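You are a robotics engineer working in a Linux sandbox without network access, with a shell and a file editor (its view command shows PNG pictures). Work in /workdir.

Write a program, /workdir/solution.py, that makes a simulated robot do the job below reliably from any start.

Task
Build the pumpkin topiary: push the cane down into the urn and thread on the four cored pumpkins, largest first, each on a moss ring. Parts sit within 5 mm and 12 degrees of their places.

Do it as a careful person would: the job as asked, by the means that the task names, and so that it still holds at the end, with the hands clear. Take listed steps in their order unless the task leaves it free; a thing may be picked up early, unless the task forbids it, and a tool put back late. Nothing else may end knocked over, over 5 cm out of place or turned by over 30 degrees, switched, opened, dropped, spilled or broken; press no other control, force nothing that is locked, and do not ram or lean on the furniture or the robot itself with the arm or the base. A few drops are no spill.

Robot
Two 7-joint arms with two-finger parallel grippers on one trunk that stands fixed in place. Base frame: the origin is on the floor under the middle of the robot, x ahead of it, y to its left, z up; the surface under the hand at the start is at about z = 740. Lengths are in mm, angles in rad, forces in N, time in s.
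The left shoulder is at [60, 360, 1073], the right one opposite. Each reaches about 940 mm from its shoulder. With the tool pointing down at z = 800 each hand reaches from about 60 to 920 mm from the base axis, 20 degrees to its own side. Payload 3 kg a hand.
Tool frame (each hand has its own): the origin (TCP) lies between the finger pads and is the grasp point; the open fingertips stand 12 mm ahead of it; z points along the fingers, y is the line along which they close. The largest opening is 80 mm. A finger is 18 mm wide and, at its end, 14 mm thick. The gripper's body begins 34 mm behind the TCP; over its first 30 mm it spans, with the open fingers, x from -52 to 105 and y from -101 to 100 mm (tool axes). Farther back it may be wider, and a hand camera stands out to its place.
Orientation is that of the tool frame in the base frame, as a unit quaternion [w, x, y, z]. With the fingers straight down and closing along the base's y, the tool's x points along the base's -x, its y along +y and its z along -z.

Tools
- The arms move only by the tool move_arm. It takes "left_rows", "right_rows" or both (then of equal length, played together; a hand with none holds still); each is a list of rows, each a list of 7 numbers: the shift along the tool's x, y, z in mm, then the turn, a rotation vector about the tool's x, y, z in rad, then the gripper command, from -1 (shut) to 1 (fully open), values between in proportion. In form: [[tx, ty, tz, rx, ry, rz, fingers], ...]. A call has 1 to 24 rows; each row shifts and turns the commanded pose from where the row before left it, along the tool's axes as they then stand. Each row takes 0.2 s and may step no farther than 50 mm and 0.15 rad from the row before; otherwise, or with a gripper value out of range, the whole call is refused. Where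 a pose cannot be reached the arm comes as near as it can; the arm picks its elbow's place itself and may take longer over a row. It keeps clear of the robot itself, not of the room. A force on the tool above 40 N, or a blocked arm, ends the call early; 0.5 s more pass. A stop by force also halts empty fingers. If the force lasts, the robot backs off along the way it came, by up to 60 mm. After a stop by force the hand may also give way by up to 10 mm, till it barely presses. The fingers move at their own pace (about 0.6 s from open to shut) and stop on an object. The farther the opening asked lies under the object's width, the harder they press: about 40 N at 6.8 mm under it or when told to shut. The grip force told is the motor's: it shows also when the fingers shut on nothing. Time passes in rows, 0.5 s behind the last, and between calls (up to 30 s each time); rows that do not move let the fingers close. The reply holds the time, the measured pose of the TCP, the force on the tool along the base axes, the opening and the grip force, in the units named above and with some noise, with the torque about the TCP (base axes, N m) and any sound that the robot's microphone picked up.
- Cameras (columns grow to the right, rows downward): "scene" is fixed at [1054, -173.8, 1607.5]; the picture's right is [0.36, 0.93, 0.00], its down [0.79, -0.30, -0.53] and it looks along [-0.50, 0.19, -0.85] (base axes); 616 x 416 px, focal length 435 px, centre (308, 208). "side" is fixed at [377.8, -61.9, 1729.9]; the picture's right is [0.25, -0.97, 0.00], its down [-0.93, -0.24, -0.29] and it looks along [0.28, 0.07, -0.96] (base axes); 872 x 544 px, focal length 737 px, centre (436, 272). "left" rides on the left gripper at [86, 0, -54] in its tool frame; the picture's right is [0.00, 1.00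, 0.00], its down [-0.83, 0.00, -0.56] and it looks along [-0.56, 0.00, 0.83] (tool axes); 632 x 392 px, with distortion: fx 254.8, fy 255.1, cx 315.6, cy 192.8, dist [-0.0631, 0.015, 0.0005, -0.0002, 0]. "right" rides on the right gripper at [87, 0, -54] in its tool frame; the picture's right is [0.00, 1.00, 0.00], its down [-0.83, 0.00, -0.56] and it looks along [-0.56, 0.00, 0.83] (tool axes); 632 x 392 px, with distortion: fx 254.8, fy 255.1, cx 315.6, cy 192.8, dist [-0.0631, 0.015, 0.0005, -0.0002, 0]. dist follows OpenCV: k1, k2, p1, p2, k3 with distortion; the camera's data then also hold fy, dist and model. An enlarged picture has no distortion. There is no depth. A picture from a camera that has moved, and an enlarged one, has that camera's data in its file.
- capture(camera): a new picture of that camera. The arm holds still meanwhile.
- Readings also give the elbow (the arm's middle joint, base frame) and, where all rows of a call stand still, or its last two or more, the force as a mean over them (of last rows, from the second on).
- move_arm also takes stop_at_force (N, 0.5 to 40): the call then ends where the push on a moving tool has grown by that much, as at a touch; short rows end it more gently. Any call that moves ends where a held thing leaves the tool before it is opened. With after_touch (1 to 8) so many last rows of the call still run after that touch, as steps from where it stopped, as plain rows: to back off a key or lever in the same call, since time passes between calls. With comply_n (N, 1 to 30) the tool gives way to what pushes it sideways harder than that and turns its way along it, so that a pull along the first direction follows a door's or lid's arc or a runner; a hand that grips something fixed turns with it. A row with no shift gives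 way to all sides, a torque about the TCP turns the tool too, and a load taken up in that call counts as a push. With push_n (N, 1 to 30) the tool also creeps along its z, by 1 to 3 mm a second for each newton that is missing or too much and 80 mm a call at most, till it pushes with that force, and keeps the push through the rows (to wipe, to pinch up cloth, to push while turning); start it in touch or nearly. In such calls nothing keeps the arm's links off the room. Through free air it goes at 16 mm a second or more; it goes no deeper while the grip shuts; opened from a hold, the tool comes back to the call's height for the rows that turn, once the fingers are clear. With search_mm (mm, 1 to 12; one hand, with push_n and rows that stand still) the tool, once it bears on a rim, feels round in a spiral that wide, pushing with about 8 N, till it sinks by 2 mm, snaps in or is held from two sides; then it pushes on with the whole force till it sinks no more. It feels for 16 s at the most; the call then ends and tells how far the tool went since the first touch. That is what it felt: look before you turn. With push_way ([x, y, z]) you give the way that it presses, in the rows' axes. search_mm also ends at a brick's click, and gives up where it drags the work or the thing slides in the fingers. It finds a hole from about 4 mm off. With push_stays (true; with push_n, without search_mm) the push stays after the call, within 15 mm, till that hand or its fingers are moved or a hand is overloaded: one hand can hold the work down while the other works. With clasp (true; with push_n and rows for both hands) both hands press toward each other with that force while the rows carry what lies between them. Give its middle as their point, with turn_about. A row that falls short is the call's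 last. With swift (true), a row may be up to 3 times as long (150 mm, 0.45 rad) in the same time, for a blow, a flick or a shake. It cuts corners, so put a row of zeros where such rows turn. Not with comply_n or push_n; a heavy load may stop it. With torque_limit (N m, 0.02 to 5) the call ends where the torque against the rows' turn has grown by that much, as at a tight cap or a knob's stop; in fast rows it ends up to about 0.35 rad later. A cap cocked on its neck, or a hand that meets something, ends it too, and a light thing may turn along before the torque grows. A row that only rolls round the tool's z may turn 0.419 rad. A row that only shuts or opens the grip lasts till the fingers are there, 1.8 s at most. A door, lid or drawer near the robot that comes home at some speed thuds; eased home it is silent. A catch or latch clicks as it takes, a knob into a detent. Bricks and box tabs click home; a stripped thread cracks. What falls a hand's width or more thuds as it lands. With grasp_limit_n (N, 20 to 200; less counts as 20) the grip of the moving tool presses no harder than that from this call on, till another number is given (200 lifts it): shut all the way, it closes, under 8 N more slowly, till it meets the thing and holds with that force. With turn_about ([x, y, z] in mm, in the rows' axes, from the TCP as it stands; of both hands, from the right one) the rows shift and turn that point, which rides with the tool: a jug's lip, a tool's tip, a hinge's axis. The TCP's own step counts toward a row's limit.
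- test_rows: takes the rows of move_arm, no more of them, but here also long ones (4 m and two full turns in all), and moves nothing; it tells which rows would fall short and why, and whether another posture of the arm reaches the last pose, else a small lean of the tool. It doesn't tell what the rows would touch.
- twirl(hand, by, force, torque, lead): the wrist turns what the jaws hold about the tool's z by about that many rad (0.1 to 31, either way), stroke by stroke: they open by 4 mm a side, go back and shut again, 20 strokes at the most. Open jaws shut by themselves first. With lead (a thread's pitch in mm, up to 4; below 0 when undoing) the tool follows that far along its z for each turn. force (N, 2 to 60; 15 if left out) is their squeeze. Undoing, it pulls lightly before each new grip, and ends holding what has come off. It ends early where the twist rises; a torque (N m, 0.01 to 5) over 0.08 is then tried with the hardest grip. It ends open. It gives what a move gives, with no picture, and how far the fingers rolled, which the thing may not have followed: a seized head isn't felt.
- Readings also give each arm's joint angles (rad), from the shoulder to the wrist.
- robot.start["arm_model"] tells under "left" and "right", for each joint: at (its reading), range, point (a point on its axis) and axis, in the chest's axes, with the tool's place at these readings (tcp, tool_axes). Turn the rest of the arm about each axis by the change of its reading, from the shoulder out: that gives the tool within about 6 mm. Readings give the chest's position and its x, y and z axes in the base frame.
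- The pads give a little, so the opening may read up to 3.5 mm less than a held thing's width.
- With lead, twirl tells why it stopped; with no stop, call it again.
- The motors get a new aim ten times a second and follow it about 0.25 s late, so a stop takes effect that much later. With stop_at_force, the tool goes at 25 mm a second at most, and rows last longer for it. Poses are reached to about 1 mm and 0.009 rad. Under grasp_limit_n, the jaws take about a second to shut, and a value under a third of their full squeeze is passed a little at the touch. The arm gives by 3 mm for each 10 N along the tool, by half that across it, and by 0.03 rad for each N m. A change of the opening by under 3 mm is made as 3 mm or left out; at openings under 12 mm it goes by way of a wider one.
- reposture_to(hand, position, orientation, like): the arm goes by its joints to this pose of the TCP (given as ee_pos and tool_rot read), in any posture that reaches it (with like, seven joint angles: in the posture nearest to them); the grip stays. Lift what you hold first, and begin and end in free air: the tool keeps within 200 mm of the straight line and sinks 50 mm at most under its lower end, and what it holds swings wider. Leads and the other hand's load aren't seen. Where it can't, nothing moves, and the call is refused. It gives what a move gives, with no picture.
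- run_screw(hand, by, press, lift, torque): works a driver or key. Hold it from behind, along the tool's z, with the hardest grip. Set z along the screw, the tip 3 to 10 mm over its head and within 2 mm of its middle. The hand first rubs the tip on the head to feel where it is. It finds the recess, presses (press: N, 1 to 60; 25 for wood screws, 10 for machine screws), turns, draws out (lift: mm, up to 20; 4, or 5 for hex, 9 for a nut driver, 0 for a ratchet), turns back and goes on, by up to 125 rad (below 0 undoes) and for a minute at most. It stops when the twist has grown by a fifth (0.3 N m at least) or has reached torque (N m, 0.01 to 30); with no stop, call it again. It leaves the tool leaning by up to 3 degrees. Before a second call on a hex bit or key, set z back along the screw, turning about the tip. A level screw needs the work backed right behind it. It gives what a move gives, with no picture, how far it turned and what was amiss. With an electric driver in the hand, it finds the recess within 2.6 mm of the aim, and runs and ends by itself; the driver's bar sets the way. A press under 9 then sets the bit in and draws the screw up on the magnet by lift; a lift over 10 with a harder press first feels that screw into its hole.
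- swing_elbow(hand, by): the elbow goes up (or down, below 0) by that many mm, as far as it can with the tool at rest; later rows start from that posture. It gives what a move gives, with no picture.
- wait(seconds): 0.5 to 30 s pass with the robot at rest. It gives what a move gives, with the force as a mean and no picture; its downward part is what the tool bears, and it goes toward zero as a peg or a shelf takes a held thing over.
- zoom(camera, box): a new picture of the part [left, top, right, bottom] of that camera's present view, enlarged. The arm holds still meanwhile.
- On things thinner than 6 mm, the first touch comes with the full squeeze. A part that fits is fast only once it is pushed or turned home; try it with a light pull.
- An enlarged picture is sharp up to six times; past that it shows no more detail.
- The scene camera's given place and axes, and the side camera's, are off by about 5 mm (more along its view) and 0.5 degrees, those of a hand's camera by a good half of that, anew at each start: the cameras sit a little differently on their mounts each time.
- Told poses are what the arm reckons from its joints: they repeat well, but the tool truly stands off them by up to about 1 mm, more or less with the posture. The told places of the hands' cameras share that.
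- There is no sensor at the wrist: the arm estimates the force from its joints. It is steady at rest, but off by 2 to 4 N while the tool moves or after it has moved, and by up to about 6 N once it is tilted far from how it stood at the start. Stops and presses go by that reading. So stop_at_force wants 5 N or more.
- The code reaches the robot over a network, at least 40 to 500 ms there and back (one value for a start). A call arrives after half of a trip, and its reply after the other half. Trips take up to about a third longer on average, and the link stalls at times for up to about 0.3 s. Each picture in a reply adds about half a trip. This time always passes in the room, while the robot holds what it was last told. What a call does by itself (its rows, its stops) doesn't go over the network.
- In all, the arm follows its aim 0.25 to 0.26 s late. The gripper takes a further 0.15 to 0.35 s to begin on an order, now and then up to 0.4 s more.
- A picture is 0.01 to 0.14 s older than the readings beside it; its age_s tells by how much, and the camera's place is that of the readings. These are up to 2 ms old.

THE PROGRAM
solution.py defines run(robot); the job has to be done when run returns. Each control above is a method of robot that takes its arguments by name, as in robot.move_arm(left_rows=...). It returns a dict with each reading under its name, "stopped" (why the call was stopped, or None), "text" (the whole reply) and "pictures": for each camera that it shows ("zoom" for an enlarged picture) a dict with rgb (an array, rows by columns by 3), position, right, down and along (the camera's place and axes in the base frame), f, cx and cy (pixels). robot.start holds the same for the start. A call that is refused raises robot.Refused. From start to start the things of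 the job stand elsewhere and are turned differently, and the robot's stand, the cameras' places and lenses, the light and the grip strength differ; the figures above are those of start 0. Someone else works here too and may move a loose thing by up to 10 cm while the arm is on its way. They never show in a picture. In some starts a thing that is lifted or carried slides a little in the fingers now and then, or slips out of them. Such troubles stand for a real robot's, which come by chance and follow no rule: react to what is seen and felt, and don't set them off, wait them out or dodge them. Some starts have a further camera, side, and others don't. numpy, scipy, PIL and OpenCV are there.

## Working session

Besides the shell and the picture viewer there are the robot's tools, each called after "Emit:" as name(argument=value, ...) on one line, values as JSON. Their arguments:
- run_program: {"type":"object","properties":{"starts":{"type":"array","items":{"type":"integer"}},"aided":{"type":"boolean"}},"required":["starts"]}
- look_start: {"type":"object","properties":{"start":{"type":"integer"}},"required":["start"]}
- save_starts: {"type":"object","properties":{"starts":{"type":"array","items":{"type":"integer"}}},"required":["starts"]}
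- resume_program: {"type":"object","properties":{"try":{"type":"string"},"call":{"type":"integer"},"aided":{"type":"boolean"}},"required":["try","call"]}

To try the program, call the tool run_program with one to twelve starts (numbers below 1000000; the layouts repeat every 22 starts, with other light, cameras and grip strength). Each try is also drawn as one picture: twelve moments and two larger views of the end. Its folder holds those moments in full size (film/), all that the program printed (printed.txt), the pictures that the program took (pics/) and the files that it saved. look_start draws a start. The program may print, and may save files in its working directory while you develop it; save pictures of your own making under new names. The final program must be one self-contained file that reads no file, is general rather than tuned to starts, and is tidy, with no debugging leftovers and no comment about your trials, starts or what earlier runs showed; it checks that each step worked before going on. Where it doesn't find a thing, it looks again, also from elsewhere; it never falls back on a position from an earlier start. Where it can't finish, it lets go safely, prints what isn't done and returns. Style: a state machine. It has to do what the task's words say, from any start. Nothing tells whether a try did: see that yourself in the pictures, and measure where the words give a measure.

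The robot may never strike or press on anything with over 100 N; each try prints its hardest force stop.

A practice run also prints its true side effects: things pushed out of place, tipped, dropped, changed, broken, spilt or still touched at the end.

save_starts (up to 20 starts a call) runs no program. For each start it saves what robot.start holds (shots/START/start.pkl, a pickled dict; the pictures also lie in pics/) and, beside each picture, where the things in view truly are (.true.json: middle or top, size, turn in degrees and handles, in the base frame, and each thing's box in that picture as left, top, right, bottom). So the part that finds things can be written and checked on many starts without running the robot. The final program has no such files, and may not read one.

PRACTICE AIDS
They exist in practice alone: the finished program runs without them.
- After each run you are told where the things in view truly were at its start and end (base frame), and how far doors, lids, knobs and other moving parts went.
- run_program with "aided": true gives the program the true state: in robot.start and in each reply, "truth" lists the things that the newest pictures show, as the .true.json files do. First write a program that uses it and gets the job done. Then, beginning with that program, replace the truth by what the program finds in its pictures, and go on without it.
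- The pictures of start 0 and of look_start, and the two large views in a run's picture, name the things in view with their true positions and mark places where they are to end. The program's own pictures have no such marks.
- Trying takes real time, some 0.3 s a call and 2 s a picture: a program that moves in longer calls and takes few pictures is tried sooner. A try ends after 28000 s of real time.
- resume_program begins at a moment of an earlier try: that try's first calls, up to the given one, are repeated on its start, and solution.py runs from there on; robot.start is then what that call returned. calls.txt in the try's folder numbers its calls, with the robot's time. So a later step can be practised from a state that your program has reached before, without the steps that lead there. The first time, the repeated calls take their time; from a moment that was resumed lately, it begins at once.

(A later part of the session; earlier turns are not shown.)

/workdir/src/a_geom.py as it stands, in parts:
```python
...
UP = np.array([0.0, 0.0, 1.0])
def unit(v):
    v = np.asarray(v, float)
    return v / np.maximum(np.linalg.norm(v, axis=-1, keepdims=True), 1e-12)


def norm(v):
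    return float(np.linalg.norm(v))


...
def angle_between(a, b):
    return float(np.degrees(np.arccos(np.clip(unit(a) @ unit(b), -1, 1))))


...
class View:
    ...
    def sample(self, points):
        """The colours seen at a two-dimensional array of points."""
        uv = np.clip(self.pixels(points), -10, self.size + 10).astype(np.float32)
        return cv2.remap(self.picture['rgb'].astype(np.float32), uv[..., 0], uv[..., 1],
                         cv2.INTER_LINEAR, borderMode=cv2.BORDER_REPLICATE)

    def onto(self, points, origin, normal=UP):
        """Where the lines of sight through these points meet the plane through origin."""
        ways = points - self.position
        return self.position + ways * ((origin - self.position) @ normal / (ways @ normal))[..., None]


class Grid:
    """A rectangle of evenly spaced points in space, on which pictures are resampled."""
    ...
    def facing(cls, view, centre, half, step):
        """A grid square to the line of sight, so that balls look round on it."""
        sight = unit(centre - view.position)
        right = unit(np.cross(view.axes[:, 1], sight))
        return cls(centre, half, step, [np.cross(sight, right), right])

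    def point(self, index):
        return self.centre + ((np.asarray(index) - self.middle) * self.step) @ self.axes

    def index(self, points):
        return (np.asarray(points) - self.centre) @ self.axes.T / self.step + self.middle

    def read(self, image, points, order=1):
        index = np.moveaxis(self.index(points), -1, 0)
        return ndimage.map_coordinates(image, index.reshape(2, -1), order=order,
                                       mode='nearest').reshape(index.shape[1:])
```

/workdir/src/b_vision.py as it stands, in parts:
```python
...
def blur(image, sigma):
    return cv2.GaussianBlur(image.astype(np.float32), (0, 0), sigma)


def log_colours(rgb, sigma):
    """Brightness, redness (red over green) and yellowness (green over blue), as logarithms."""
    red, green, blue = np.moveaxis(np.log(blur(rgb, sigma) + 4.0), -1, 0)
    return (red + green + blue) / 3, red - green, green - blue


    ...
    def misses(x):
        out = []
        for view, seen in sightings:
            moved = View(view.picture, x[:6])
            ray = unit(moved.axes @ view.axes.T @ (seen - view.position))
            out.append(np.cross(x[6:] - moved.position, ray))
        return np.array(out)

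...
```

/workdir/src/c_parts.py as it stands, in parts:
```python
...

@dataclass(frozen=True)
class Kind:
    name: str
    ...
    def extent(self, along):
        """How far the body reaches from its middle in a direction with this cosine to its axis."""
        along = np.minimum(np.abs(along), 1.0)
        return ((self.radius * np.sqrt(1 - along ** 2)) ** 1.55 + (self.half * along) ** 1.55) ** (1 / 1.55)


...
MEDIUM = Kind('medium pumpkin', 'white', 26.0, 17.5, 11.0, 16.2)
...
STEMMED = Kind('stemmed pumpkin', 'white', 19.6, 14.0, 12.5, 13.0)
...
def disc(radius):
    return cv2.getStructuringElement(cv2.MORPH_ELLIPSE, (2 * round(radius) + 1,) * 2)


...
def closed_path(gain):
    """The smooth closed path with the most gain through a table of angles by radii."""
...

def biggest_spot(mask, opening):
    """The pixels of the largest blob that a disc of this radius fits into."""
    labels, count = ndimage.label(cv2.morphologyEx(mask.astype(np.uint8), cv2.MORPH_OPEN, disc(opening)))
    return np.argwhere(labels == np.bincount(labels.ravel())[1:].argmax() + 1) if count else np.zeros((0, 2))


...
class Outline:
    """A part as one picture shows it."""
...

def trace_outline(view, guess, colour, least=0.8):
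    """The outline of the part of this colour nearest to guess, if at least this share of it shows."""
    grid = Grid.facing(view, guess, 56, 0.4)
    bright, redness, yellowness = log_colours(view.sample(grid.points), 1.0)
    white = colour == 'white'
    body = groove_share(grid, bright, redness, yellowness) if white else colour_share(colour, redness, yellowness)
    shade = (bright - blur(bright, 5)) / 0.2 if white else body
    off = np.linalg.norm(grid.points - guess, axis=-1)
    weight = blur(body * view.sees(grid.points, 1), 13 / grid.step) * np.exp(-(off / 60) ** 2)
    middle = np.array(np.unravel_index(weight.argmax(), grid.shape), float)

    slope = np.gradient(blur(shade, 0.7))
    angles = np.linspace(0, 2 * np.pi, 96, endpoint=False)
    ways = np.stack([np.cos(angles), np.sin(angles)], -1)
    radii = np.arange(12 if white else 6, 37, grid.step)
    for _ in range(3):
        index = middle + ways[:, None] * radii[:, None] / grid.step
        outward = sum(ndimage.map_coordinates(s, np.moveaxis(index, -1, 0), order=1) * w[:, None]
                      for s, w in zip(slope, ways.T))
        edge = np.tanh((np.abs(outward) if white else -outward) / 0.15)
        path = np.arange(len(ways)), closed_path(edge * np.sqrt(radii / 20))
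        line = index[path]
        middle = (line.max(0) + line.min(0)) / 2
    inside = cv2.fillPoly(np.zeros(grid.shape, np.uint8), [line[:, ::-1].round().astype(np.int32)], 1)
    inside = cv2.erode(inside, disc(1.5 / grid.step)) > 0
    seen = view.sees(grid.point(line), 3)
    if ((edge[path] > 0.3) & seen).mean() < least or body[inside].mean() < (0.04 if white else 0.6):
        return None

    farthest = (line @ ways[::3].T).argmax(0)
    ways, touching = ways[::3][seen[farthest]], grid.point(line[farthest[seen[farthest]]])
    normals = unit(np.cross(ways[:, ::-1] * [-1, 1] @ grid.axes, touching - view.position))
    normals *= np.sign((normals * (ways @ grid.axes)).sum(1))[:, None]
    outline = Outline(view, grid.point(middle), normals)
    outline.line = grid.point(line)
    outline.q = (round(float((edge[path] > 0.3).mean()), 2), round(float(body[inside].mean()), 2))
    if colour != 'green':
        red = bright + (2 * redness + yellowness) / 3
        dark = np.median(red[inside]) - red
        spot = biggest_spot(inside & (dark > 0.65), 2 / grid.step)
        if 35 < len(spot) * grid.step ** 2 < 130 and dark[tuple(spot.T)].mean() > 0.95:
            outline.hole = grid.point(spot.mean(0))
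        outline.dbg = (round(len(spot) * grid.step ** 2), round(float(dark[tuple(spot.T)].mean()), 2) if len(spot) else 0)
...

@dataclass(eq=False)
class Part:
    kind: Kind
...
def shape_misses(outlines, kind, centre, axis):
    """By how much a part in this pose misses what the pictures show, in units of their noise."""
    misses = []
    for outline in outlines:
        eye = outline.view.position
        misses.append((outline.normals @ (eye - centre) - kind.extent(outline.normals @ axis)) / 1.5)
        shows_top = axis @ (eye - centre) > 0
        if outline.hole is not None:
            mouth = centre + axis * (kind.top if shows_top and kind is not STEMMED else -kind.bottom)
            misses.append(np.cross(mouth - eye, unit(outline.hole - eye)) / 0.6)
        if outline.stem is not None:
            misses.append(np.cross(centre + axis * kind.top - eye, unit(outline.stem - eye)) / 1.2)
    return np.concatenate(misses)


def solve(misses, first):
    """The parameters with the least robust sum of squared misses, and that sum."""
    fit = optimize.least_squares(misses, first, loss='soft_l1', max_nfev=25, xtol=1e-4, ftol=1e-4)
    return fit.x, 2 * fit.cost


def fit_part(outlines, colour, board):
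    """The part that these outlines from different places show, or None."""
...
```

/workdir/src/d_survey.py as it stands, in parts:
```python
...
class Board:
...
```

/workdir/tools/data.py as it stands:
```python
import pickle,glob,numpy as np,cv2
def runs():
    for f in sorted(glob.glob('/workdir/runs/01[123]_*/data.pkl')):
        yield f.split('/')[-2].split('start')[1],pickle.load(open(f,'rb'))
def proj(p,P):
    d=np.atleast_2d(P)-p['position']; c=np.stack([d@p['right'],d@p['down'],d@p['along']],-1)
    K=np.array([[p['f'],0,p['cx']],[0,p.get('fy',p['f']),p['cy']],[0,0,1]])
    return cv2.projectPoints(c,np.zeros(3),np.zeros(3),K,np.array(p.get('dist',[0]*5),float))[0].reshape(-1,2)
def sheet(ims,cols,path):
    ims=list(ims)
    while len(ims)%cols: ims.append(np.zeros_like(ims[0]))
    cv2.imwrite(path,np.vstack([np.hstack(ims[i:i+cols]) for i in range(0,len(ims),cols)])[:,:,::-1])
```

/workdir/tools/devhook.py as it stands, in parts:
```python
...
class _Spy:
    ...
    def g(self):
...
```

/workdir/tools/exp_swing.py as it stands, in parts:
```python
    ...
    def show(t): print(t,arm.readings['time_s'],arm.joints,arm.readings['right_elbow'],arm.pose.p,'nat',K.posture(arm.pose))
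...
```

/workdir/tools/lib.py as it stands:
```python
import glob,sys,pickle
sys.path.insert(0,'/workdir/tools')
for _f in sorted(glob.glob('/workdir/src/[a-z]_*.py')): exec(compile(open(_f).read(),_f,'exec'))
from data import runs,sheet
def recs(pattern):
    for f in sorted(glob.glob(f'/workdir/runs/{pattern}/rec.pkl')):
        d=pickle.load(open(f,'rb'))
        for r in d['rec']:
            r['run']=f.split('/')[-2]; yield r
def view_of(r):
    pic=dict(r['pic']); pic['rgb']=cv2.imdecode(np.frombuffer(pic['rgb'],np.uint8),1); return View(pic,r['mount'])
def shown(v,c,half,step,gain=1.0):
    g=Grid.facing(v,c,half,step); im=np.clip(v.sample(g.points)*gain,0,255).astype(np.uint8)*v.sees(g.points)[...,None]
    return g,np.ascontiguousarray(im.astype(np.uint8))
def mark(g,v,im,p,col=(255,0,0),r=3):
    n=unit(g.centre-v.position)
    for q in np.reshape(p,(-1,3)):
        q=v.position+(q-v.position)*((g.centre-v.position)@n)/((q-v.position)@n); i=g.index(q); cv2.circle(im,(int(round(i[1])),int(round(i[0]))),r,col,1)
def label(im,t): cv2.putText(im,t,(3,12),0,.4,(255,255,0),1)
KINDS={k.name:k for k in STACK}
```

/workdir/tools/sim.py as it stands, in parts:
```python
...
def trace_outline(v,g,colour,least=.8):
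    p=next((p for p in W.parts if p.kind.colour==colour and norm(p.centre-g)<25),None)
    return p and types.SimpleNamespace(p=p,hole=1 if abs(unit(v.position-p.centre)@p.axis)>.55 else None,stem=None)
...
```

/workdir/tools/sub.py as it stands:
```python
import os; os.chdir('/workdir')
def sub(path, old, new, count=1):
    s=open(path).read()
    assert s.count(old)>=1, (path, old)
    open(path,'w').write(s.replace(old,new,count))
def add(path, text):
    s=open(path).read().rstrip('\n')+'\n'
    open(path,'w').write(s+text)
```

```bash
cd /workdir; grep -n -E "drag|TROUBLE|left the tool" runs/023_start20/log.txt | cut -c1-200; n=$(grep -n "stemmed pumpkin is no longer" runs/023_start20/log.txt | head -1 | cut -d: -f1); sed -n "$((n-14)),\$p" runs/023_start20/log.txt | grep -v "choose t" | cut -c1-220 | head -60; grep -B3 -A1 "proper hold" runs/023_start9/log.txt | cut -c1-220
```

```text
52:213 drag t=390 cpu=0.2 
71:   call 297 left stopped in row 4 (left hand): the held thing left the tool; the commanded pose is now the  [] [693.3, 89.7, 830.1] [-1.6, 1.1, -0.3]
72:287 pick TROUBLE the left hand lost what it held ['0.59@0.5']
80:   call 334 left stopped in row 16 (left hand): the held thing left the tool; the commanded pose is now the ['heard: thud'] [652.2, 40.6, 994.5] [1.1, 1.8, 0.9]
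81:333 aim_part TROUBLE the left hand lost what it held []
98:   call 401 left stopped in row 9 (left hand): the held thing left the tool; the commanded pose is now the  ['heard: thud'] [731.6, 136.6, 904.0] [-1.9, 4.2, -1.3]
99:400 aim_part TROUBLE the left hand lost what it held []
129:520 approach_part TROUBLE the left arm finds no free way []
151:   call 607 left stopped in row 12 (left hand): the held thing left the tool; the commanded pose is now the ['heard: thud'] [728.2, -11.1, 1024.8] [-1.3, 2.9, -1.7]
152:606 aim_part TROUBLE the left hand lost what it held []
185:708 approach_part TROUBLE the stemmed pumpkin is no longer where it was ['0.32@11.7']
200:779 choose TROUBLE the stemmed pumpkin is not in sight []
208:833 choose TROUBLE the stemmed pumpkin is not in sight []
220:895 turn_over TROUBLE there is no room to hand the pumpkin over []
230:955 choose TROUBLE the stemmed pumpkin is not in sight []
236:988 choose TROUBLE the stemmed pumpkin is not in sight []
   call 676 right stopped in row 9 (right hand): the force on the tool changed by as much as was asked; the  [] [632.2, 85.1, 777.4] [0.9, 1.6, 1.7]
671 set_down t=1200 cpu=0.2 
678 examine t=1220 cpu=1.2 ('st', ([632.2,  85.1, 766. ]), '->', 'st', ([624.5,  92.5, 769.6]), 41, False)
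687 plan_move t=1220 cpu=0.1 
687 approach_part t=1225 cpu=0.1 ((('st', ([625.2,  91.5, 769.6])), 'left', 'lean', -15, 'held', ([0., 0., 2.]), 'yaw', -26), ['0.34@2.1'])
690 pick t=1235 cpu=0.0 (38.6, ([0.6, 0. , 1.9]), ([ 14.4,  -0.2, -55.5]), 'foot', ([603.1,  96.7, 831.5]))
   call 700 left stopped in row 8 (left hand): the force on the tool changed by as much as was asked; the c [] [634.1, 83.2, 774.8] [0.4, 1.1, -0.1]
697 set_down t=1244 cpu=0.1 
702 examine t=1254 cpu=0.9 ('st', ([633.1,  83.7, 766. ]), '->', 'st', ([635. , 100.2, 771.8]), 53, False)
708 plan_move t=1254 cpu=0.1 
708 approach_part TROUBLE the stemmed pumpkin is no longer where it was ['0.32@11.7']
711 recover t=1258 cpu=0.0 
711 take_stock t=1272 cpu=6.4 (([('st', ([635. , 100.2, 771.8]), False), ('sm', ([725.9, -46.9, 767. ]), False)], None), ['0.63@0.9', '0.72@0.8'])
728 examine t=1291 cpu=1.1 ('st', ([635. , 100.2, 771.8]), '->', 'st', ([634.8, 100.3, 771.1]), 53, False)
735 examine t=1315 cpu=0.4 ('sm', ([725.9, -46.9, 767. ]), '->', 'st', ([634.8, 100.3, 771.1]), 53, False)
744 plan_move t=1315 cpu=0.1 
744 approach_part t=1325 cpu=0.2 ((('st', ([634.5, 100.9, 771.1])), 'left', 'lean', 12, 'held', ([-0.,  0.,  2.]), 'yaw', 63), ['0.56@0.7'])
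748 pick t=1337 cpu=0.0 (38.3, ([ 0.3, -0. ,  1.6]), ([-11.6,  -0.1, -56.1]), 'foot', ([641.3, 135.3, 826.4]))
   call 760 left stopped in row 8 (left hand): the force on the tool changed by as much as was asked; the c [] [632.8, 84.3, 777.0] [-1.0, 1.7, -0.4]
757 set_down t=1348 cpu=0.1 
762 examine t=1381 cpu=1.6 
779 choose TROUBLE the stemmed pumpkin is not in sight []
779 recover t=1381 cpu=0.0 
779 check_stack t=1399 cpu=0.3 (('', [('iron u', [691.0, -92.0, 782.0], 0), ('moss r', [692.0, -91.0, 919.0], 0), ('moss r', [692.0, -91.0, 965.0], 0), ('moss r', [692.0, -93.0, 869.0], 0), ('moss r', [692.0, -93.0, 815.
787 take_stock t=1419 cpu=7.0 (([('mo', ([724. ,  32.5, 758. ]), False), ('st', ([659.3,  80.8, 767. ]), False)], None), ['0.74@0.7', '0.70@0.9'])
806 examine t=1440 cpu=0.4 ('mo', ([724. ,  32.5, 758. ]), '->', 'st', ([659.3,  80.8, 767. ]), 0, False)
813 examine t=1482 cpu=2.3 
833 choose TROUBLE the stemmed pumpkin is not in sight []
833 recover t=1485 cpu=0.0 
835 check_stack t=1504 cpu=0.3 (('', [('iron u', [691.0, -92.0, 782.0], 0), ('moss r', [692.0, -91.0, 919.0], 0), ('moss r', [692.0, -91.0, 965.0], 0), ('moss r', [692.0, -93.0, 869.0], 0), ('moss r', [692.0, -93.0, 815.
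843 take_stock t=1524 cpu=7.6 (([('sm', ([726.7, -85.4, 767. ]), False), ('st', ([661.7,  79.8, 767. ]), False)], None), ['0.79@2.6', '0.69@0.8'])
862 examine t=1536 cpu=0.3 ('sm', ([726.7, -85.4, 767. ]), '->', 'st', ([661.7,  79.8, 767. ]), 0, False)
864 examine t=1579 cpu=1.8 ('st', ([661.7,  79.8, 767. ]), '->', 'st', ([659.9,  79.7, 772.1]), 104, False)
882 plan_move t=1579 cpu=0.2 
882 approach_part t=1590 cpu=0.2 ((('st', ([659.5,  80.2, 772.1])), 'left', 'lean', -126, 'held', ([-0.,  0.,  2.]), 'yaw', -8), ['0.56@0.7'])
886 pick t=1602 cpu=0.0 (38.3, ([0.4, 0. , 1.8]), ([46.2,  0. , 33.8]), 'foot', ([698.3,  84.4, 850.9]))
895 turn_over TROUBLE there is no room to hand the pumpkin over []
   call 900 left stopped in row 9 (left hand): the force on the tool changed by as much as was asked; the c [] [612.3, 105.4, 776.4] [-1.9, 1.3, 0.5]
895 recover t=1615 cpu=0.3 
902 take_stock t=1631 cpu=5.5 (([('st', ([612.6, 104.5, 766. ]), False), ('sm', ([693.5, -88.5, 767. ]), False), ('st', ([620.5,  84.9, 767. ]), False)], None), ['0.70@1.8', '0.65@2.6'])
919 examine t=1672 cpu=1.9 ('st', ([612.6, 104.5, 766. ]), '->', 'st', ([620.5,  84.9, 767. ]), 0, False)
936 examine t=1672 cpu=0.1 ('sm', ([693.5, -88.5, 767. ]), '->', 'st', ([620.5,  84.9, 767. ]), 0, False)
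936 examine t=1711 cpu=1.9 
955 choose TROUBLE the stemmed pumpkin is not in sight []
955 recover t=1711 cpu=0.0 
955 check_stack t=1728 cpu=0.2 (('', [('iron u', [691.0, -92.0, 782.0], 0), ('moss r', [692.0, -91.0, 919.0], 0), ('moss r', [692.0, -91.0, 965.0], 0), ('moss r', [692.0, -93.0, 869.0], 0), ('moss r', [692.0, -93.0, 815.
963 take_stock t=1745 cpu=4.0 (([('sm', ([725.8, -47.3, 767. ]), False)], None), ['0.67@0.7', '0.72@0.9'])
982 examine t=1765 cpu=0.3 
988 choose TROUBLE the stemmed pumpkin is not in sight []
988 recover t=1765 cpu=0.0 
988 check_stack t=1781 cpu=0.2 (('', [('iron u', [691.0, -92.0, 782.0], 0), ('moss r', [692.0, -91.0, 919.0], 0), ('moss r', [692.0, -91.0, 965.0], 0), ('moss r', [692.0, -93.0, 869.0], 0), ('moss r', [692.0, -93.0, 815.
995 give_up t=1788 cpu=0.1 
137 choose t=207 cpu=1.6 
137 plan_move t=207 cpu=0.1 
137 approach_part t=212 cpu=0.1 ((('sm', ([751.9, 236. , 767.5])), 'left', 'lean', 0, 'held', ([-0.,  0.,  2.]), 'yaw', 5), ['0.91@1.1'])
140 pick TROUBLE the fingers did not get a proper hold []
150 recover t=224 cpu=0.0 
```

```bash
cd /workdir; sed -n '48,60p;120,131p;150,176p' runs/023_start20/log.txt | grep -v "choose t" | cut -c1-200; python3 - <<'E'
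exec(open('/workdir/tools/lib.py').read())
last=None
for r in recs('023_start20'):
    if r['n']<600: continue
    for t in r['truth'] or []:
        if t['name'].startswith('stem'):
            k=(tuple(t['centre']),t['tilt'])
            if k!=last: print(r['n'],r['state'],k,t['yaw'])
            last=k
E
grep -B8 -A1 "proper hold" runs/023_start9/log.txt | grep -v choose | cut -c1-200
```

```text
213 advance t=358 cpu=0.0 
213 plan_move t=358 cpu=4.0 
   call 218 right stopped in row 11 (right hand): the force on the tool changed by as much as was asked; the [] [794.9, -63.2, 809.4] [-0.5, -0.2, 1.3]
213 drag t=390 cpu=0.2 
221 examine t=405 cpu=0.3 ('la', ([ 792.2, -142.2,  771.5]), '->', 'la', ([ 789.4, -160.9,  771.5]), 0, True)
227 approach_part t=422 cpu=0.2 ((('la', ([ 788.9, -160.8,  771.5])), 'right', 'lean', -45, 'held', ([-0.,  0.,  2.]), 'yaw', -105), ['0.88@0.5'])
232 pick t=433 cpu=0.1 ((58.7, ([-0.2, -1. ,  3.3]), ([ 40.6,  -0.1, -40.4]), 'foot', ([ 775. , -207.8,  809.5])), ['0.86@1.4'])
240 aim_part t=440 cpu=0.4 ((58.7, ([-0.2, -0.5,  3.3]), ([ 40.6,  -0.1, -40.4]), 'foot', ([ 690.2,  -91.6, 1005.9])), ['0.93@0.6', '0.85@0.5', 'pat0.90@0.8'])
247 thread t=452 cpu=0.0 
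251 check_stack t=457 cpu=0.1 (('', [('iron u', [691.0, -92.0, 782.0], 0), ('large ', [692.0, -91.0, 842.0], 0), ('garden', [692.0, -91.0, 879.0], 1)]), ['0.77@1.6'])
488 approach_part t=877 cpu=0.1 ((('sm', ([650.9,  63.7, 767.5])), 'left', 'lean', -45, 'held', ([-0.,  0.,  2.]), 'yaw', -162), ['0.91@1.1'])
492 pick t=890 cpu=0.1 ((44.2, ([1. , 0. , 2.7]), ([ 40.4,   0.2, -40.6]), 'foot', ([605.8,  49.6, 811.4])), ['0.90@1.0'])
502 aim_part t=908 cpu=0.4 ((44.2, ([1.4, 0.5, 3. ]), ([ 40.4,   0.2, -40.6]), 'foot', ([ 691.7,  -90.2, 1005.7])), ['0.81@1.2', '0.83@0.7', 'pat0.72@0.4'])
511 thread t=917 cpu=0.0 
515 check_stack t=926 cpu=0.1 (('', [('iron u', [691.0, -92.0, 782.0], 0), ('small ', [692.0, -92.0, 942.0], 0), ('garden', [692.0, -92.0, 879.0], 0)]), ['0.76@0.7'])
520 advance t=926 cpu=0.0 
520 plan_move t=926 cpu=0.1 
520 approach_part TROUBLE the left arm finds no free way []
523 recover t=932 cpu=0.0 
523 take_stock t=953 cpu=6.0 (([('mo', ([568.8,  93. , 756.7]), True), ('st', ([799.3,  59.9, 766. ]), True), ('sm', ([726.4, -84.2, 767. ]), False)], None), ['0.80@2.3', '0.69@0.3'])
597 pick t=1070 cpu=0.1 ((38.0, ([-2.7, -0. ,  5. ]), ([ 40.3,   0.1, -40.7]), 'foot', ([767.6,  99.9, 810.4])), ['0.56@0.0'])
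   call 607 left stopped in row 12 (left hand): the held thing left the tool; the commanded pose is now the ['heard: thud'] [728.2, -11.1, 1024.8] [-1.3, 2.9, -1.7]
606 aim_part TROUBLE the left hand lost what it held []
608 recover t=1075 cpu=0.0 
608 take_stock t=1095 cpu=8.0 (([('sm', ([693.6, -87.8, 767. ]), False), ('st', ([783.5,  26.7, 767. ]), False)], None), ['0.70@0.9', '0.67@2.2'])
627 examine t=1095 cpu=0.2 ('sm', ([693.6, -87.8, 767. ]), '->', 'st', ([783.5,  26.7, 767. ]), 0, False)
627 examine t=1119 cpu=1.5 ('st', ([783.5,  26.7, 767. ]), '->', 'st', ([782.8,  27.4, 770.5]), 51, False)
634 plan_move t=1119 cpu=0.9 
634 approach_part t=1128 cpu=0.2 ((('st', ([781.2,  26.4, 770.5])), 'left', 'lean', 48, 'held', ([-0.2,  0. ,  7. ]), 'yaw', -122), ['0.58@2.1'])
638 pick t=1140 cpu=0.0 (38.6, ([-0.4, -0. ,  7. ]), ([-42.8,  -0.1, -38.1]), 'foot', ([770.3,  43. , 838.3]))
   call 651 left stopped in row 8 (left hand): the force on the tool changed by as much as was asked; the c [] [628.4, 86.5, 781.5] [-0.8, 1.9, 1.2]
646 set_down t=1152 cpu=0.8 
653 examine t=1163 cpu=1.0 ('st', ([632.4,  84.6, 766. ]), '->', 'st', ([619.9,  70.3, 771.2]), 63, False)
659 plan_move t=1163 cpu=0.2 
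659 approach_part t=1176 cpu=0.2 ((('st', ([620.1,  70.1, 771.2])), 'right', 'lean', -30, 'held', ([0., 0., 2.]), 'yaw', 68), ['0.33@10.7'])
663 pick t=1187 cpu=0.0 (38.3, ([-0.9, -0. ,  1.6]), ([ 28.5,   0.3, -49.7]), 'foot', ([602.6,  51.3, 833.4]))
   call 676 right stopped in row 9 (right hand): the force on the tool changed by as much as was asked; the  [] [632.2, 85.1, 777.4] [0.9, 1.6, 1.7]
671 set_down t=1200 cpu=0.2 
678 examine t=1220 cpu=1.2 ('st', ([632.2,  85.1, 766. ]), '->', 'st', ([624.5,  92.5, 769.6]), 41, False)
687 plan_move t=1220 cpu=0.1 
605 pick ((799.0, 60.0, 771.0), 1) -15.0
613 take_stock ((785.0, 29.0, 768.0), 138) -81.0
655 examine ((622.0, 73.0, 769.0), 120) -10.0
683 examine ((626.0, 91.0, 767.0), 142) 84.0
704 examine ((634.0, 97.0, 769.0), 126) 94.0
764 examine ((655.0, 81.0, 771.0), 106) 5.0
905 take_stock ((619.0, 88.0, 770.0), 112) -49.0
114 approach_part t=181 cpu=0.1 ((('sm', ([817.8,  52.7, 767.5])), 'left', 'lean', 12, 'held', ([0., 0., 2.]), 'yaw', 23), ['0.88@0.5'])
117 pick t=192 cpu=0.0 (44.3, ([ 0.5, -0. ,  1.5]), ([-12.1,   0.3, -56. ]), 'foot', ([803.1,  46.2, 830.9]))
126 set_down t=203 cpu=0.2 
133 examine t=207 cpu=0.3 ('sm', ([752.3, 235.9, 767.5]), '->', 'sm', ([752.8, 235.6, 767.5]), 0, True)
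137 plan_move t=207 cpu=0.1 
137 approach_part t=212 cpu=0.1 ((('sm', ([751.9, 236. , 767.5])), 'left', 'lean', 0, 'held', ([-0.,  0.,  2.]), 'yaw', 5), ['0.91@1.1'])
140 pick TROUBLE the fingers did not get a proper hold []
150 recover t=224 cpu=0.0 
```

```bash
cd /workdir; cat tools/data.py; cat > tools/stemshow.py <<'E'
import sys; _p=sys.argv[1:]; exec(open('/workdir/tools/lib.py').read())
ims=[]
for r in recs(_p[0]):
    if r['n']<int(_p[1]) or r['n']>int(_p[2]) or r['state']!='examine': continue
    T=[t for t in r['truth'] or [] if t['name'].startswith(_p[3])]
    if not T or norm(np.array(T[0]['centre'])-r['part'][1])>45: continue
    v=view_of(r); c=np.array(T[0]['centre'],float); g,im=shown(v,c,32,0.4); o=trace_outline(v,r['part'][1],'white')
    if o:
        mark(g,v,im,o.line[::4],(0,255,0),0)
        if o.hole is not None: mark(g,v,im,o.hole,(255,0,0),4)
        if o.stem is not None: mark(g,v,im,o.stem,(0,0,255),4)
    label(im,f"{r['n']} t{T[0]['tilt']} {o.dbg if o else None}"); ims.append(im)
n=8; ims+= [ims[0]*0]*(-len(ims)%n)
im=np.vstack([np.hstack(ims[i:i+n]) for i in range(0,len(ims),n)]); cv2.imwrite('/workdir/view/a.png',im[...,::-1]); print(im.shape)
E
python3 tools/stemshow.py 023_start20 600 960 stem
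```

```text
import pickle,glob,numpy as np,cv2
def runs():
    for f in sorted(glob.glob('/workdir/runs/01[123]_*/data.pkl')):
        yield f.split('/')[-2].split('start')[1],pickle.load(open(f,'rb'))
def proj(p,P):
    d=np.atleast_2d(P)-p['position']; c=np.stack([d@p['right'],d@p['down'],d@p['along']],-1)
    K=np.array([[p['f'],0,p['cx']],[0,p.get('fy',p['f']),p['cy']],[0,0,1]])
    return cv2.projectPoints(c,np.zeros(3),np.zeros(3),K,np.array(p.get('dist',[0]*5),float))[0].reshape(-1,2)
def sheet(ims,cols,path):
    ims=list(ims)
    while len(ims)%cols: ims.append(np.zeros_like(ims[0]))
    cv2.imwrite(path,np.vstack([np.hstack(ims[i:i+cols]) for i in range(0,len(ims),cols)])[:,:,::-1])
(1127, 1288, 3)
```

View /workdir/view/a.png

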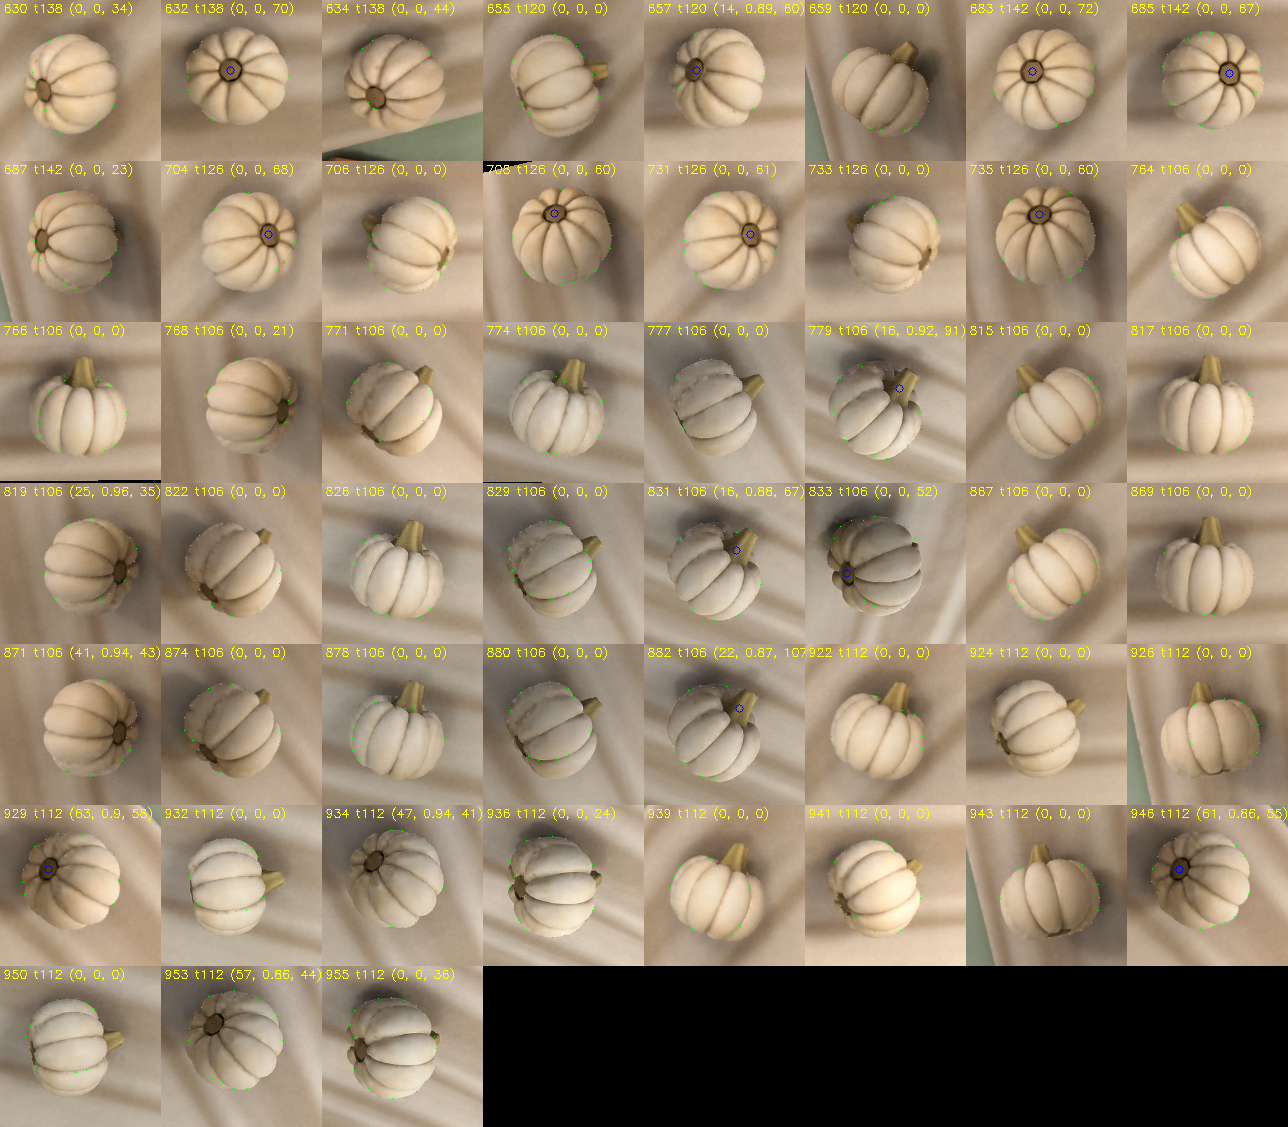

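```bash
cd /workdir; cat > tools/marks.py <<'E'
import sys; _p=sys.argv[1:]; exec(open('/workdir/tools/lib.py').read())
out=[]
for pat in _p:
  for r in recs(pat):
    if r['state']!='examine' or not r['part']: continue
    T=[t for t in r['truth'] or [] if t['name'][:4] in('stem','medi') and norm(np.array(t['centre'])-r['part'][1])<40]
    if not T or KINDS[r['part'][0]].colour!='white': continue
    v=view_of(r); g=Grid.facing(v,r['part'][1],70,.25); im=np.clip(v.sample(g.points),0,255).astype(np.uint8)
    out.append(dict(run=r['run'],n=r['n'],t=T[0],guess=r['part'][1],mount=r['mount'],pic=r['pic'],board=r['board']))
pickle.dump(out,open('/workdir/tools/white.pkl','wb')); print(len(out))
E
python3 tools/marks.py '01[5-9]*' '020*' '023*'; python3 - <<'E'
exec(open('/workdir/tools/lib.py').read())
import matplotlib
E
python3 - <<'E'
exec(open('/workdir/tools/lib.py').read())
D=pickle.load(open('/workdir/tools/white.pkl','rb'))
import collections
print(collections.Counter((d['t']['name'][:2],d['t']['tilt']//20*20) for d in D))
rows=[]
for d in D:
    v=view_of(d); o=trace_outline(v,d['guess'],'white')
    if o is None: continue
    grid=Grid.facing(v,o.middle,36,.4); b,r,y=log_colours(v.sample(grid.points),1.0)
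    line=grid.index(v.onto(o.line,grid.centre,np.cross(*grid.axes))); ins=cv2.fillPoly(np.zeros(grid.shape,np.uint8),[line[:,::-1].round().astype(np.int32)],1)
    ins0=cv2.erode(ins,disc(4))>0; near=cv2.dilate(ins,disc(30))>0
    b,r,y=[x-np.median(x[ins0]) for x in(b,r,y)]
    t=d['t']; c=np.array(t['centre'],float); key=None
    if t['tilt']<2:
        p=c+(11 if t['name'][:2]=='me' else 12)*UP; key=t['name'][:2]+('hole' if t['name'][:2]=='me' else 'stem')
    elif d['n'] in(632,683,685,704,708,731,735,929,946,833,657) and d['run']=='023_start20': p=o.stem; key='bottom'
    if key:
        i=grid.index(v.onto(p,grid.centre,np.cross(*grid.axes))); m=np.linalg.norm(np.moveaxis(np.indices(grid.shape),0,-1)-i,axis=-1)<7
        rows.append((key,np.median(b[m]),np.median(r[m]),np.median(y[m])))
    m=near&(cv2.dilate(ins,disc(5))==0); rows.append(('round',*[np.percentile(x[m],80) for x in(b,r,y)]))
for k in('ststem','mehole','bottom','round'):
    a=np.array([x[1:] for x in rows if x[0]==k]); a=np.c_[a,a[:,2]-a[:,1]]; print(k,len(a)); print(np.percentile(a,[0,5,50,95,100],axis=0).round(2).T)
E
```

```text
849
Counter({('st', 0): 610, ('me', 40): 63, ('me', 0): 62, ('st', 20): 36, ('st', 100): 36, ('me', 20): 24, ('st', 120): 12, ('st', 60): 3, ('st', 140): 3})
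ststem 610
[[-0.58 -0.53 -0.27 -0.12 -0.09]
 [ 0.03  0.04  0.06  0.08  0.08]
 [ 0.29  0.29  0.31  0.35  0.36]
 [ 0.23  0.24  0.25  0.27  0.29]]
mehole 62
[[-2.57 -2.34 -1.87 -1.36 -1.26]
 [ 0.08  0.09  0.17  0.26  0.3 ]
 [ 0.27  0.28  0.42  0.55  0.67]
 [ 0.15  0.16  0.23  0.31  0.4 ]]
bottom 11
[[-0.94 -0.9  -0.59 -0.43 -0.41]
 [ 0.1   0.1   0.11  0.13  0.13]
 [ 0.21  0.21  0.23  0.27  0.28]
 [ 0.1   0.11  0.12  0.15  0.15]]
round 849
[[-0.38 -0.3  -0.05  0.08  0.37]
 [-0.14  0.01  0.03  0.05  0.07]
 [-0.04  0.    0.03  0.05  0.07]
 [-0.04 -0.02 -0.01  0.02  0.16]]Traceback (most recent call last):
  File "<stdin>", line 2, in <module>
ModuleNotFoundError: No module named 'matplotlib'
```

```bash
cd /workdir; python3 - <<'E'
exec(open('/workdir/tools/sub.py').read())
c='src/c_parts.py'
s=open(c).read()
a=s.index("    outline = Outline(view, grid.point(middle), normals)\n"); b=s.index("@dataclass(eq=False)\nclass Part")
s=s[:a]+'''    marks = () if colour == 'green' else find_marks(grid, (bright, redness, yellowness), inside, white)
    outline = Outline(view, grid.point(middle), normals, *marks)
    outline.line = grid.point(line)
    return outline


'''+s[b:]
a=s.index("def biggest_spot("); b=s.index("@dataclass\nclass Outline")
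s=s[:a]+'''def biggest_spot(grid, mask, radius, least, most):
    """The middle of the largest blob that a disc of this radius fits into, if its area is within these bounds."""
    labels, _ = ndimage.label(cv2.morphologyEx(mask.astype(np.uint8), cv2.MORPH_OPEN, disc(radius / grid.step)))
    areas = np.r_[0, np.bincount(labels.ravel())[1:]] * grid.step ** 2
    return grid.points[labels == areas.argmax()].mean(0) if least < areas.max() < most else None


def find_marks(grid, colours, inside, white):
    """Where a pumpkin shows the mouth of its bore, and its stem; None for what does not show.

    A bore that goes right through is black. The stemmed pumpkin's is brown, and its stem is olive.
    """
    bright, redness, yellowness = (image - np.median(image[inside]) for image in colours)
    dark = -bright - (2 * redness + yellowness) / 3
    mouth = biggest_spot(grid, inside & (dark > 0.65), 2.0, 35, 130)
    if mouth is not None and grid.read(blur(dark, 1.5 / grid.step), mouth) > 0.95:
        return mouth, None
    if not white:
        return None, None
    around = cv2.dilate(inside.astype(np.uint8), disc(14 / grid.step)) > 0
    olive = (yellowness - redness > 0.18) & (yellowness < 0.5) & (dark < 0.8)
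    stem = biggest_spot(grid, around & olive, 1.6, 22, 300)
    mouth = biggest_spot(grid, inside & ~olive & (yellowness > 0.13) & (dark > 0.25), 1.6, 20, 130)
    return None if mouth is None or (stem is not None and norm(stem - mouth) < 18) else mouth, stem


'''+s[b:]
open(c,'w').write(s)
sub(c,"""            misses.append(np.cross(centre + axis * kind.top - eye, unit(outline.stem - eye)) / 1.2)
""","""            stem = centre + np.linspace(kind.top, kind.top + 9, 10)[:, None] * axis
            misses.append(min(np.cross(stem - eye, unit(outline.stem - eye)), key=norm) / 1.2)
""")
E
cat > tools/whitetest.py <<'E'
import sys; exec(open('/workdir/tools/lib.py').read())
import collections
np.set_printoptions(precision=1,suppress=True,linewidth=200)
D=pickle.load(open('/workdir/tools/white.pkl','rb')); G=collections.OrderedDict()
for d in D: G.setdefault((d['run'],tuple(d['t']['centre']),d['t']['tilt'],tuple(d['guess'].round(2))),[]).append(d)
cnt=collections.Counter(); seen=collections.Counter()
for key,ds in G.items():
    seen[key[0],key[2]<2,ds[0]['t']['name']]+=1
    if key[2]<2 and seen[key[0],True,ds[0]['t']['name']]>3: continue
    t=ds[0]['t']; os_=[]; found=None; B=Board(*ds[0]['board'])
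    for d in ds:
        o=trace_outline(view_of(d),d['guess'],'white')
        if o: os_.append(o); cnt[t['name'][:2],t['tilt']>90,o.hole is not None,o.stem is not None]+=1
        marked=any(o.hole is not None or o.stem is not None for o in os_)
        found=fit_part(os_,'white',B) if len(os_)>=2 else None
        if found and marked and (found.flat or len(os_)>=3): break
    ms=''.join('hs'[1] if o.stem is not None and o.hole is None else 'h' if o.stem is None and o.hole is not None else 'b' if o.hole is not None else '-' for o in os_)
    if not found: print(key[0],ds[0]['n'],t['name'][:2],t['tilt'],ms,'NONE'); continue
    c=found.centre+5*found.axis*(found.kind is STEMMED); e=c-t['centre']; a=angle_between(found.axis,UP)
    bad=found.kind.name[:2]!=t['name'][:2] or norm(e[:2])>2.2 or abs(a-t['tilt'])>7
    if bad or t['tilt']>55: print(key[0],ds[0]['n'],t['name'][:2],t['tilt'],ms,'->',found.kind.name[:2],round(a),e,found.dbg[:3:2],'BAD'*int(bad))
    cnt['fits']+=1
print(cnt)
E
OMP_NUM_THREADS=1 python3 tools/whitetest.py
```

```text
015_start12 88 st 0 ss -> st 15 [ 1.3  1.  -0.6] [(np.float64(40.9), 'st', False, 0.97), (np.float64(40.9), 'st', False, 0.97)] BAD
016_start0 89 me 44 bh- NONE
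017_start1 91 me 32 hbh NONE
017_start10 203 me 41 hh- -> me 148 [-1.2  1.6 -0.4] [(np.float64(37.7), 'me', False, -0.85), (np.float64(37.7), 'me', False, -0.85)] BAD
017_start10 360 me 41 hh-- NONE
017_start10 493 me 41 hh-- NONE
017_start8 91 me 27 hhb NONE
017_start8 264 me 27 hhb NONE
020_start10 103 st 0 ss NONE
020_start3 101 me 42 hhs NONE
020_start4 628 st 0 ss NONE
020_start5 103 st 0 ss NONE
020_start5 3210 st 61 sss NONE
020_start6 833 st 39 sss -> st 28 [1.4 0.4 0.7] [(np.float64(44.1), 'st', False, 0.88), (np.float64(44.1), 'st', False, 0.88)] BAD
020_start8 110 me 27 hhb NONE
020_start9 107 me 36 hhs NONE
023_start0 99 me 44 bh- NONE
023_start20 630 st 138 hhb NONE
023_start20 655 st 120 shs -> st 120 [ 0.5  0.8 -0.2] [(np.float64(47.8), 'st', False, -0.49), (np.float64(47.9), 'st', False, -0.5)] 
023_start20 683 st 142 hhh -> st 138 [ 1.7  0.4 -1.2] [(np.float64(34.3), 'st', False, -0.75), (np.float64(34.3), 'st', False, -0.75)] 
023_start20 704 st 126 h-h -> st 125 [-0.2 -0.7 -0.2] [(np.float64(26.4), 'st', False, -0.57), (np.float64(26.4), 'st', False, -0.57)] 
023_start20 731 st 126 h-h -> st 126 [-0.2 -0.6 -0.8] [(np.float64(23.3), 'st', False, -0.59), (np.float64(23.3), 'st', False, -0.59)] 
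023_start20 764 st 106 sshssss NONE
023_start20 815 st 106 ssh-s -> st 104 [ 0.3 -0.1  0. ] [(np.float64(104.0), 'st', False, -0.24), (np.float64(104.0), 'st', False, -0.24)] 
023_start20 867 st 106 ssh -> st 104 [-0.  -0.7 -0.2] [(np.float64(25.7), 'st', False, -0.24), (np.float64(25.7), 'st', False, -0.24)] 
023_start20 922 st 112 ssshshh NONE
023_start20 939 st 112 s-shshh NONE
023_start5 100 st 0 ss NONE
023_start9 110 me 36 hhs NONE
Counter({('me', False, True, False): 109, ('st', False, False, True): 95, 'fits': 92, ('st', True, False, True): 20, ('st', True, True, False): 19, ('me', False, False, False): 17, ('st', False, False, False): 13, ('me', False, True, True): 7, ('st', True, False, False): 4, ('me', False, False, True): 3, ('st', True, True, True): 1})
```

```bash
cd /workdir; cat > tools/markshow.py <<'E'
import sys; _p=sys.argv[1:]; exec(open('/workdir/tools/lib.py').read())
D=pickle.load(open('/workdir/tools/white.pkl','rb')); ims=[]
for spec in _p:
    run,n,k=spec.split(':')
    for d in [d for d in D if d['run']==run and d['n']>=int(n)][:int(k)]:
        v=view_of(d); g,im=shown(v,np.array(d['t']['centre'],float),36,0.45); o=trace_outline(v,d['guess'],'white')
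        if o:
            mark(g,v,im,o.line[::2],(0,255,0),0)
            if o.hole is not None: mark(g,v,im,o.hole,(255,0,0),4)
            if o.stem is not None: mark(g,v,im,o.stem,(0,0,255),4)
        label(im,f"{run[4:]} {d['n']} t{d['t']['tilt']}"); ims.append(im)
sheet(ims,8,'/workdir/view/a.png')
E
python3 tools/markshow.py 015_start12:88:2 016_start0:89:2 017_start1:91:2 017_start10:203:3 020_start10:103:2 020_start3:101:3 020_start5:3210:3 020_start6:833:3 023_start20:630:3 023_start20:922:7 020_start5:103:2
```

```text
(no output)
```

View /workdir/view/a.png

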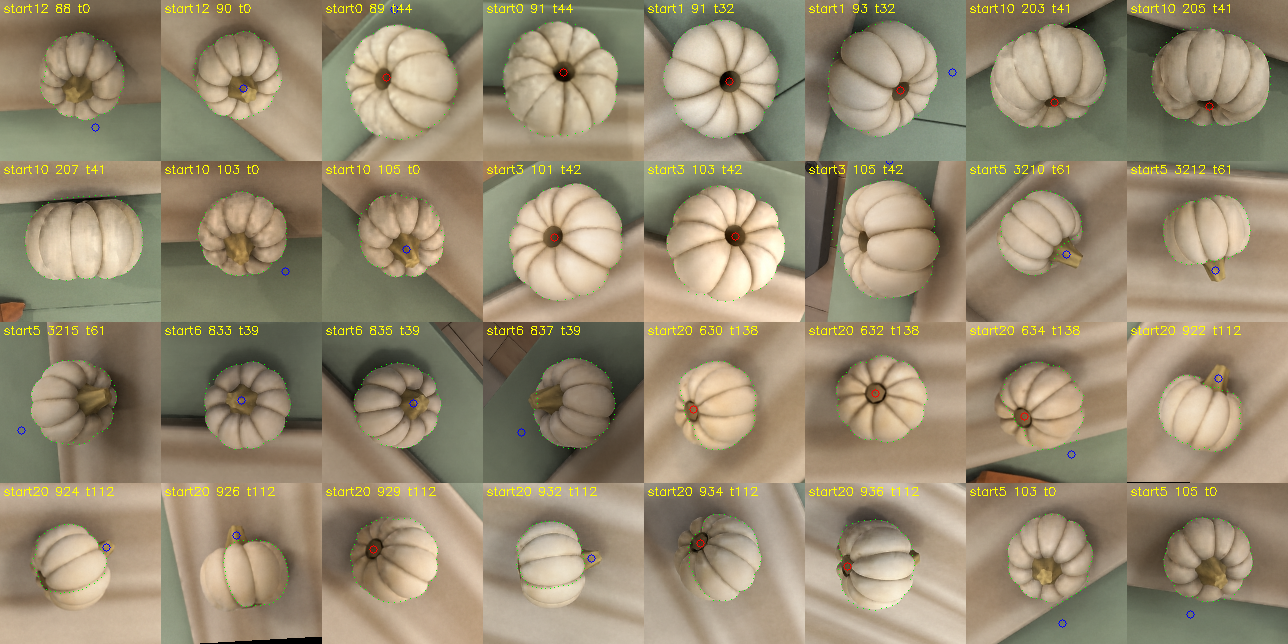

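```bash
cd /workdir; python3 - <<'E'
exec(open('/workdir/tools/sub.py').read())
c='src/c_parts.py'
sub(c,"olive = (yellowness - redness > 0.18) & (yellowness < 0.5) & (dark < 0.8)","olive = (yellowness - redness > 0.18) & (redness > 0) & (yellowness < 0.5) & (dark < 0.8)")
sub(c,"""        edge = np.tanh((np.abs(outward) if white else -outward) / 0.15)
        path = np.arange(len(ways)), closed_path(edge * np.sqrt(radii / 20))
""","""        edge = np.tanh((np.abs(outward) if white else -outward) / 0.15)
        gain = edge * (1 - GROOVE * ndimage.map_coordinates(grooves, np.moveaxis(index, -1, 0), order=1))
        path = np.arange(len(ways)), closed_path(gain * (radii / 20) ** POWER)
""")
sub(c,"""    slope = np.gradient(blur(shade, 0.7))
""","""    slope = np.gradient(blur(shade, 0.7))
    grooves = cv2.dilate(body, disc(1 / grid.step)) * white
""")
sub(c,"def trace_outline(","GROOVE, POWER = 0, 0.5\ndef trace_outline(")
E
cat > tools/tracetest.py <<'E'
import sys; _p=sys.argv[1:]; exec(open('/workdir/tools/lib.py').read())
import collections
D=pickle.load(open('/workdir/tools/white.pkl','rb')); seen=collections.Counter(); S=[]
for d in D:
    k=(d['run'],d['t']['name'],d['t']['tilt']); seen[k]+=1
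    if seen[k]<=(3 if d['t']['tilt']<50 else 8): S.append((d,view_of(d)))
print(len(S))
for spec in _p:
    GROOVE,POWER=map(float,spec.split(',')); res=collections.defaultdict(list)
    for d,v in S:
        t=d['t']; kind=STEMMED if t['name'][0]=='s' else MEDIUM; o=trace_outline(v,d['guess'],'white'); key=(t['name'][:2],'up' if t['tilt']<2 else 'lean' if t['tilt']<50 else 'side')
        if o is None: res[key].append(np.nan); continue
        c=np.array(t['centre'],float)
        _,cost=solve(lambda x:(o.normals@(v.position-c-[x[0],x[1],0])-kind.extent(o.normals@unit(x[2:])))/1.5,[0,0,.3,.3,1]) 
        for s in ([1,0,.1],[0,1,.1]): cost=min(cost,solve(lambda x:(o.normals@(v.position-c-[x[0],x[1],0])-kind.extent(o.normals@unit(x[2:])))/1.5,[0,0,*s])[1])
        res[key].append(cost)
    print(spec,{k:'n%d none%d med%.1f bad%d'%(len(a),np.isnan(a).sum(),np.nanmedian(a),(np.array(a)>14).sum()) for k,a in sorted(res.items())},flush=True)
E
export OMP_NUM_THREADS=1; python3 tools/tracetest.py 0,0.5 0.3,0.5 0.5,0.5 0.7,0.5 > /tmp/a.txt & python3 tools/tracetest.py 0,1 0.3,1 0.5,1 0,1.5; wait; cat /tmp/a.txt
```

```text
190
0,1 {('me', 'lean'): 'n36 none0 med2.2 bad5', ('me', 'up'): 'n53 none0 med1.9 bad0', ('st', 'lean'): 'n6 none0 med4.5 bad0', ('st', 'side'): 'n34 none3 med3.9 bad6', ('st', 'up'): 'n61 none0 med1.7 bad2'}
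0.3,1 {('me', 'lean'): 'n36 none0 med2.2 bad5', ('me', 'up'): 'n53 none0 med2.0 bad2', ('st', 'lean'): 'n6 none0 med2.5 bad2', ('st', 'side'): 'n34 none2 med3.3 bad5', ('st', 'up'): 'n61 none0 med2.5 bad3'}
0.5,1 {('me', 'lean'): 'n36 none0 med2.5 bad5', ('me', 'up'): 'n53 none0 med2.1 bad2', ('st', 'lean'): 'n6 none0 med3.5 bad2', ('st', 'side'): 'n34 none3 med2.5 bad3', ('st', 'up'): 'n61 none0 med3.2 bad8'}
0,1.5 {('me', 'lean'): 'n36 none2 med2.9 bad9', ('me', 'up'): 'n53 none0 med2.3 bad0', ('st', 'lean'): 'n6 none2 med4.2 bad0', ('st', 'side'): 'n34 none5 med2.6 bad4', ('st', 'up'): 'n61 none2 med2.2 bad8'}
190
0,0.5 {('me', 'lean'): 'n36 none0 med1.8 bad0', ('me', 'up'): 'n53 none0 med1.9 bad0', ('st', 'lean'): 'n6 none0 med1.5 bad0', ('st', 'side'): 'n34 none0 med4.7 bad8', ('st', 'up'): 'n61 none0 med2.0 bad0'}
0.3,0.5 {('me', 'lean'): 'n36 none0 med2.1 bad0', ('me', 'up'): 'n53 none0 med1.9 bad0', ('st', 'lean'): 'n6 none0 med1.3 bad0', ('st', 'side'): 'n34 none1 med2.4 bad1', ('st', 'up'): 'n61 none0 med2.6 bad1'}
0.5,0.5 {('me', 'lean'): 'n36 none0 med2.4 bad0', ('me', 'up'): 'n53 none0 med2.1 bad1', ('st', 'lean'): 'n6 none0 med2.4 bad0', ('st', 'side'): 'n34 none1 med2.7 bad2', ('st', 'up'): 'n61 none0 med2.9 bad4'}
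0.7,0.5 {('me', 'lean'): 'n36 none0 med3.0 bad0', ('me', 'up'): 'n53 none0 med2.2 bad2', ('st', 'lean'): 'n6 none0 med3.4 bad1', ('st', 'side'): 'n34 none1 med3.4 bad1', ('st', 'up'): 'n61 none0 med3.6 bad10'}
```

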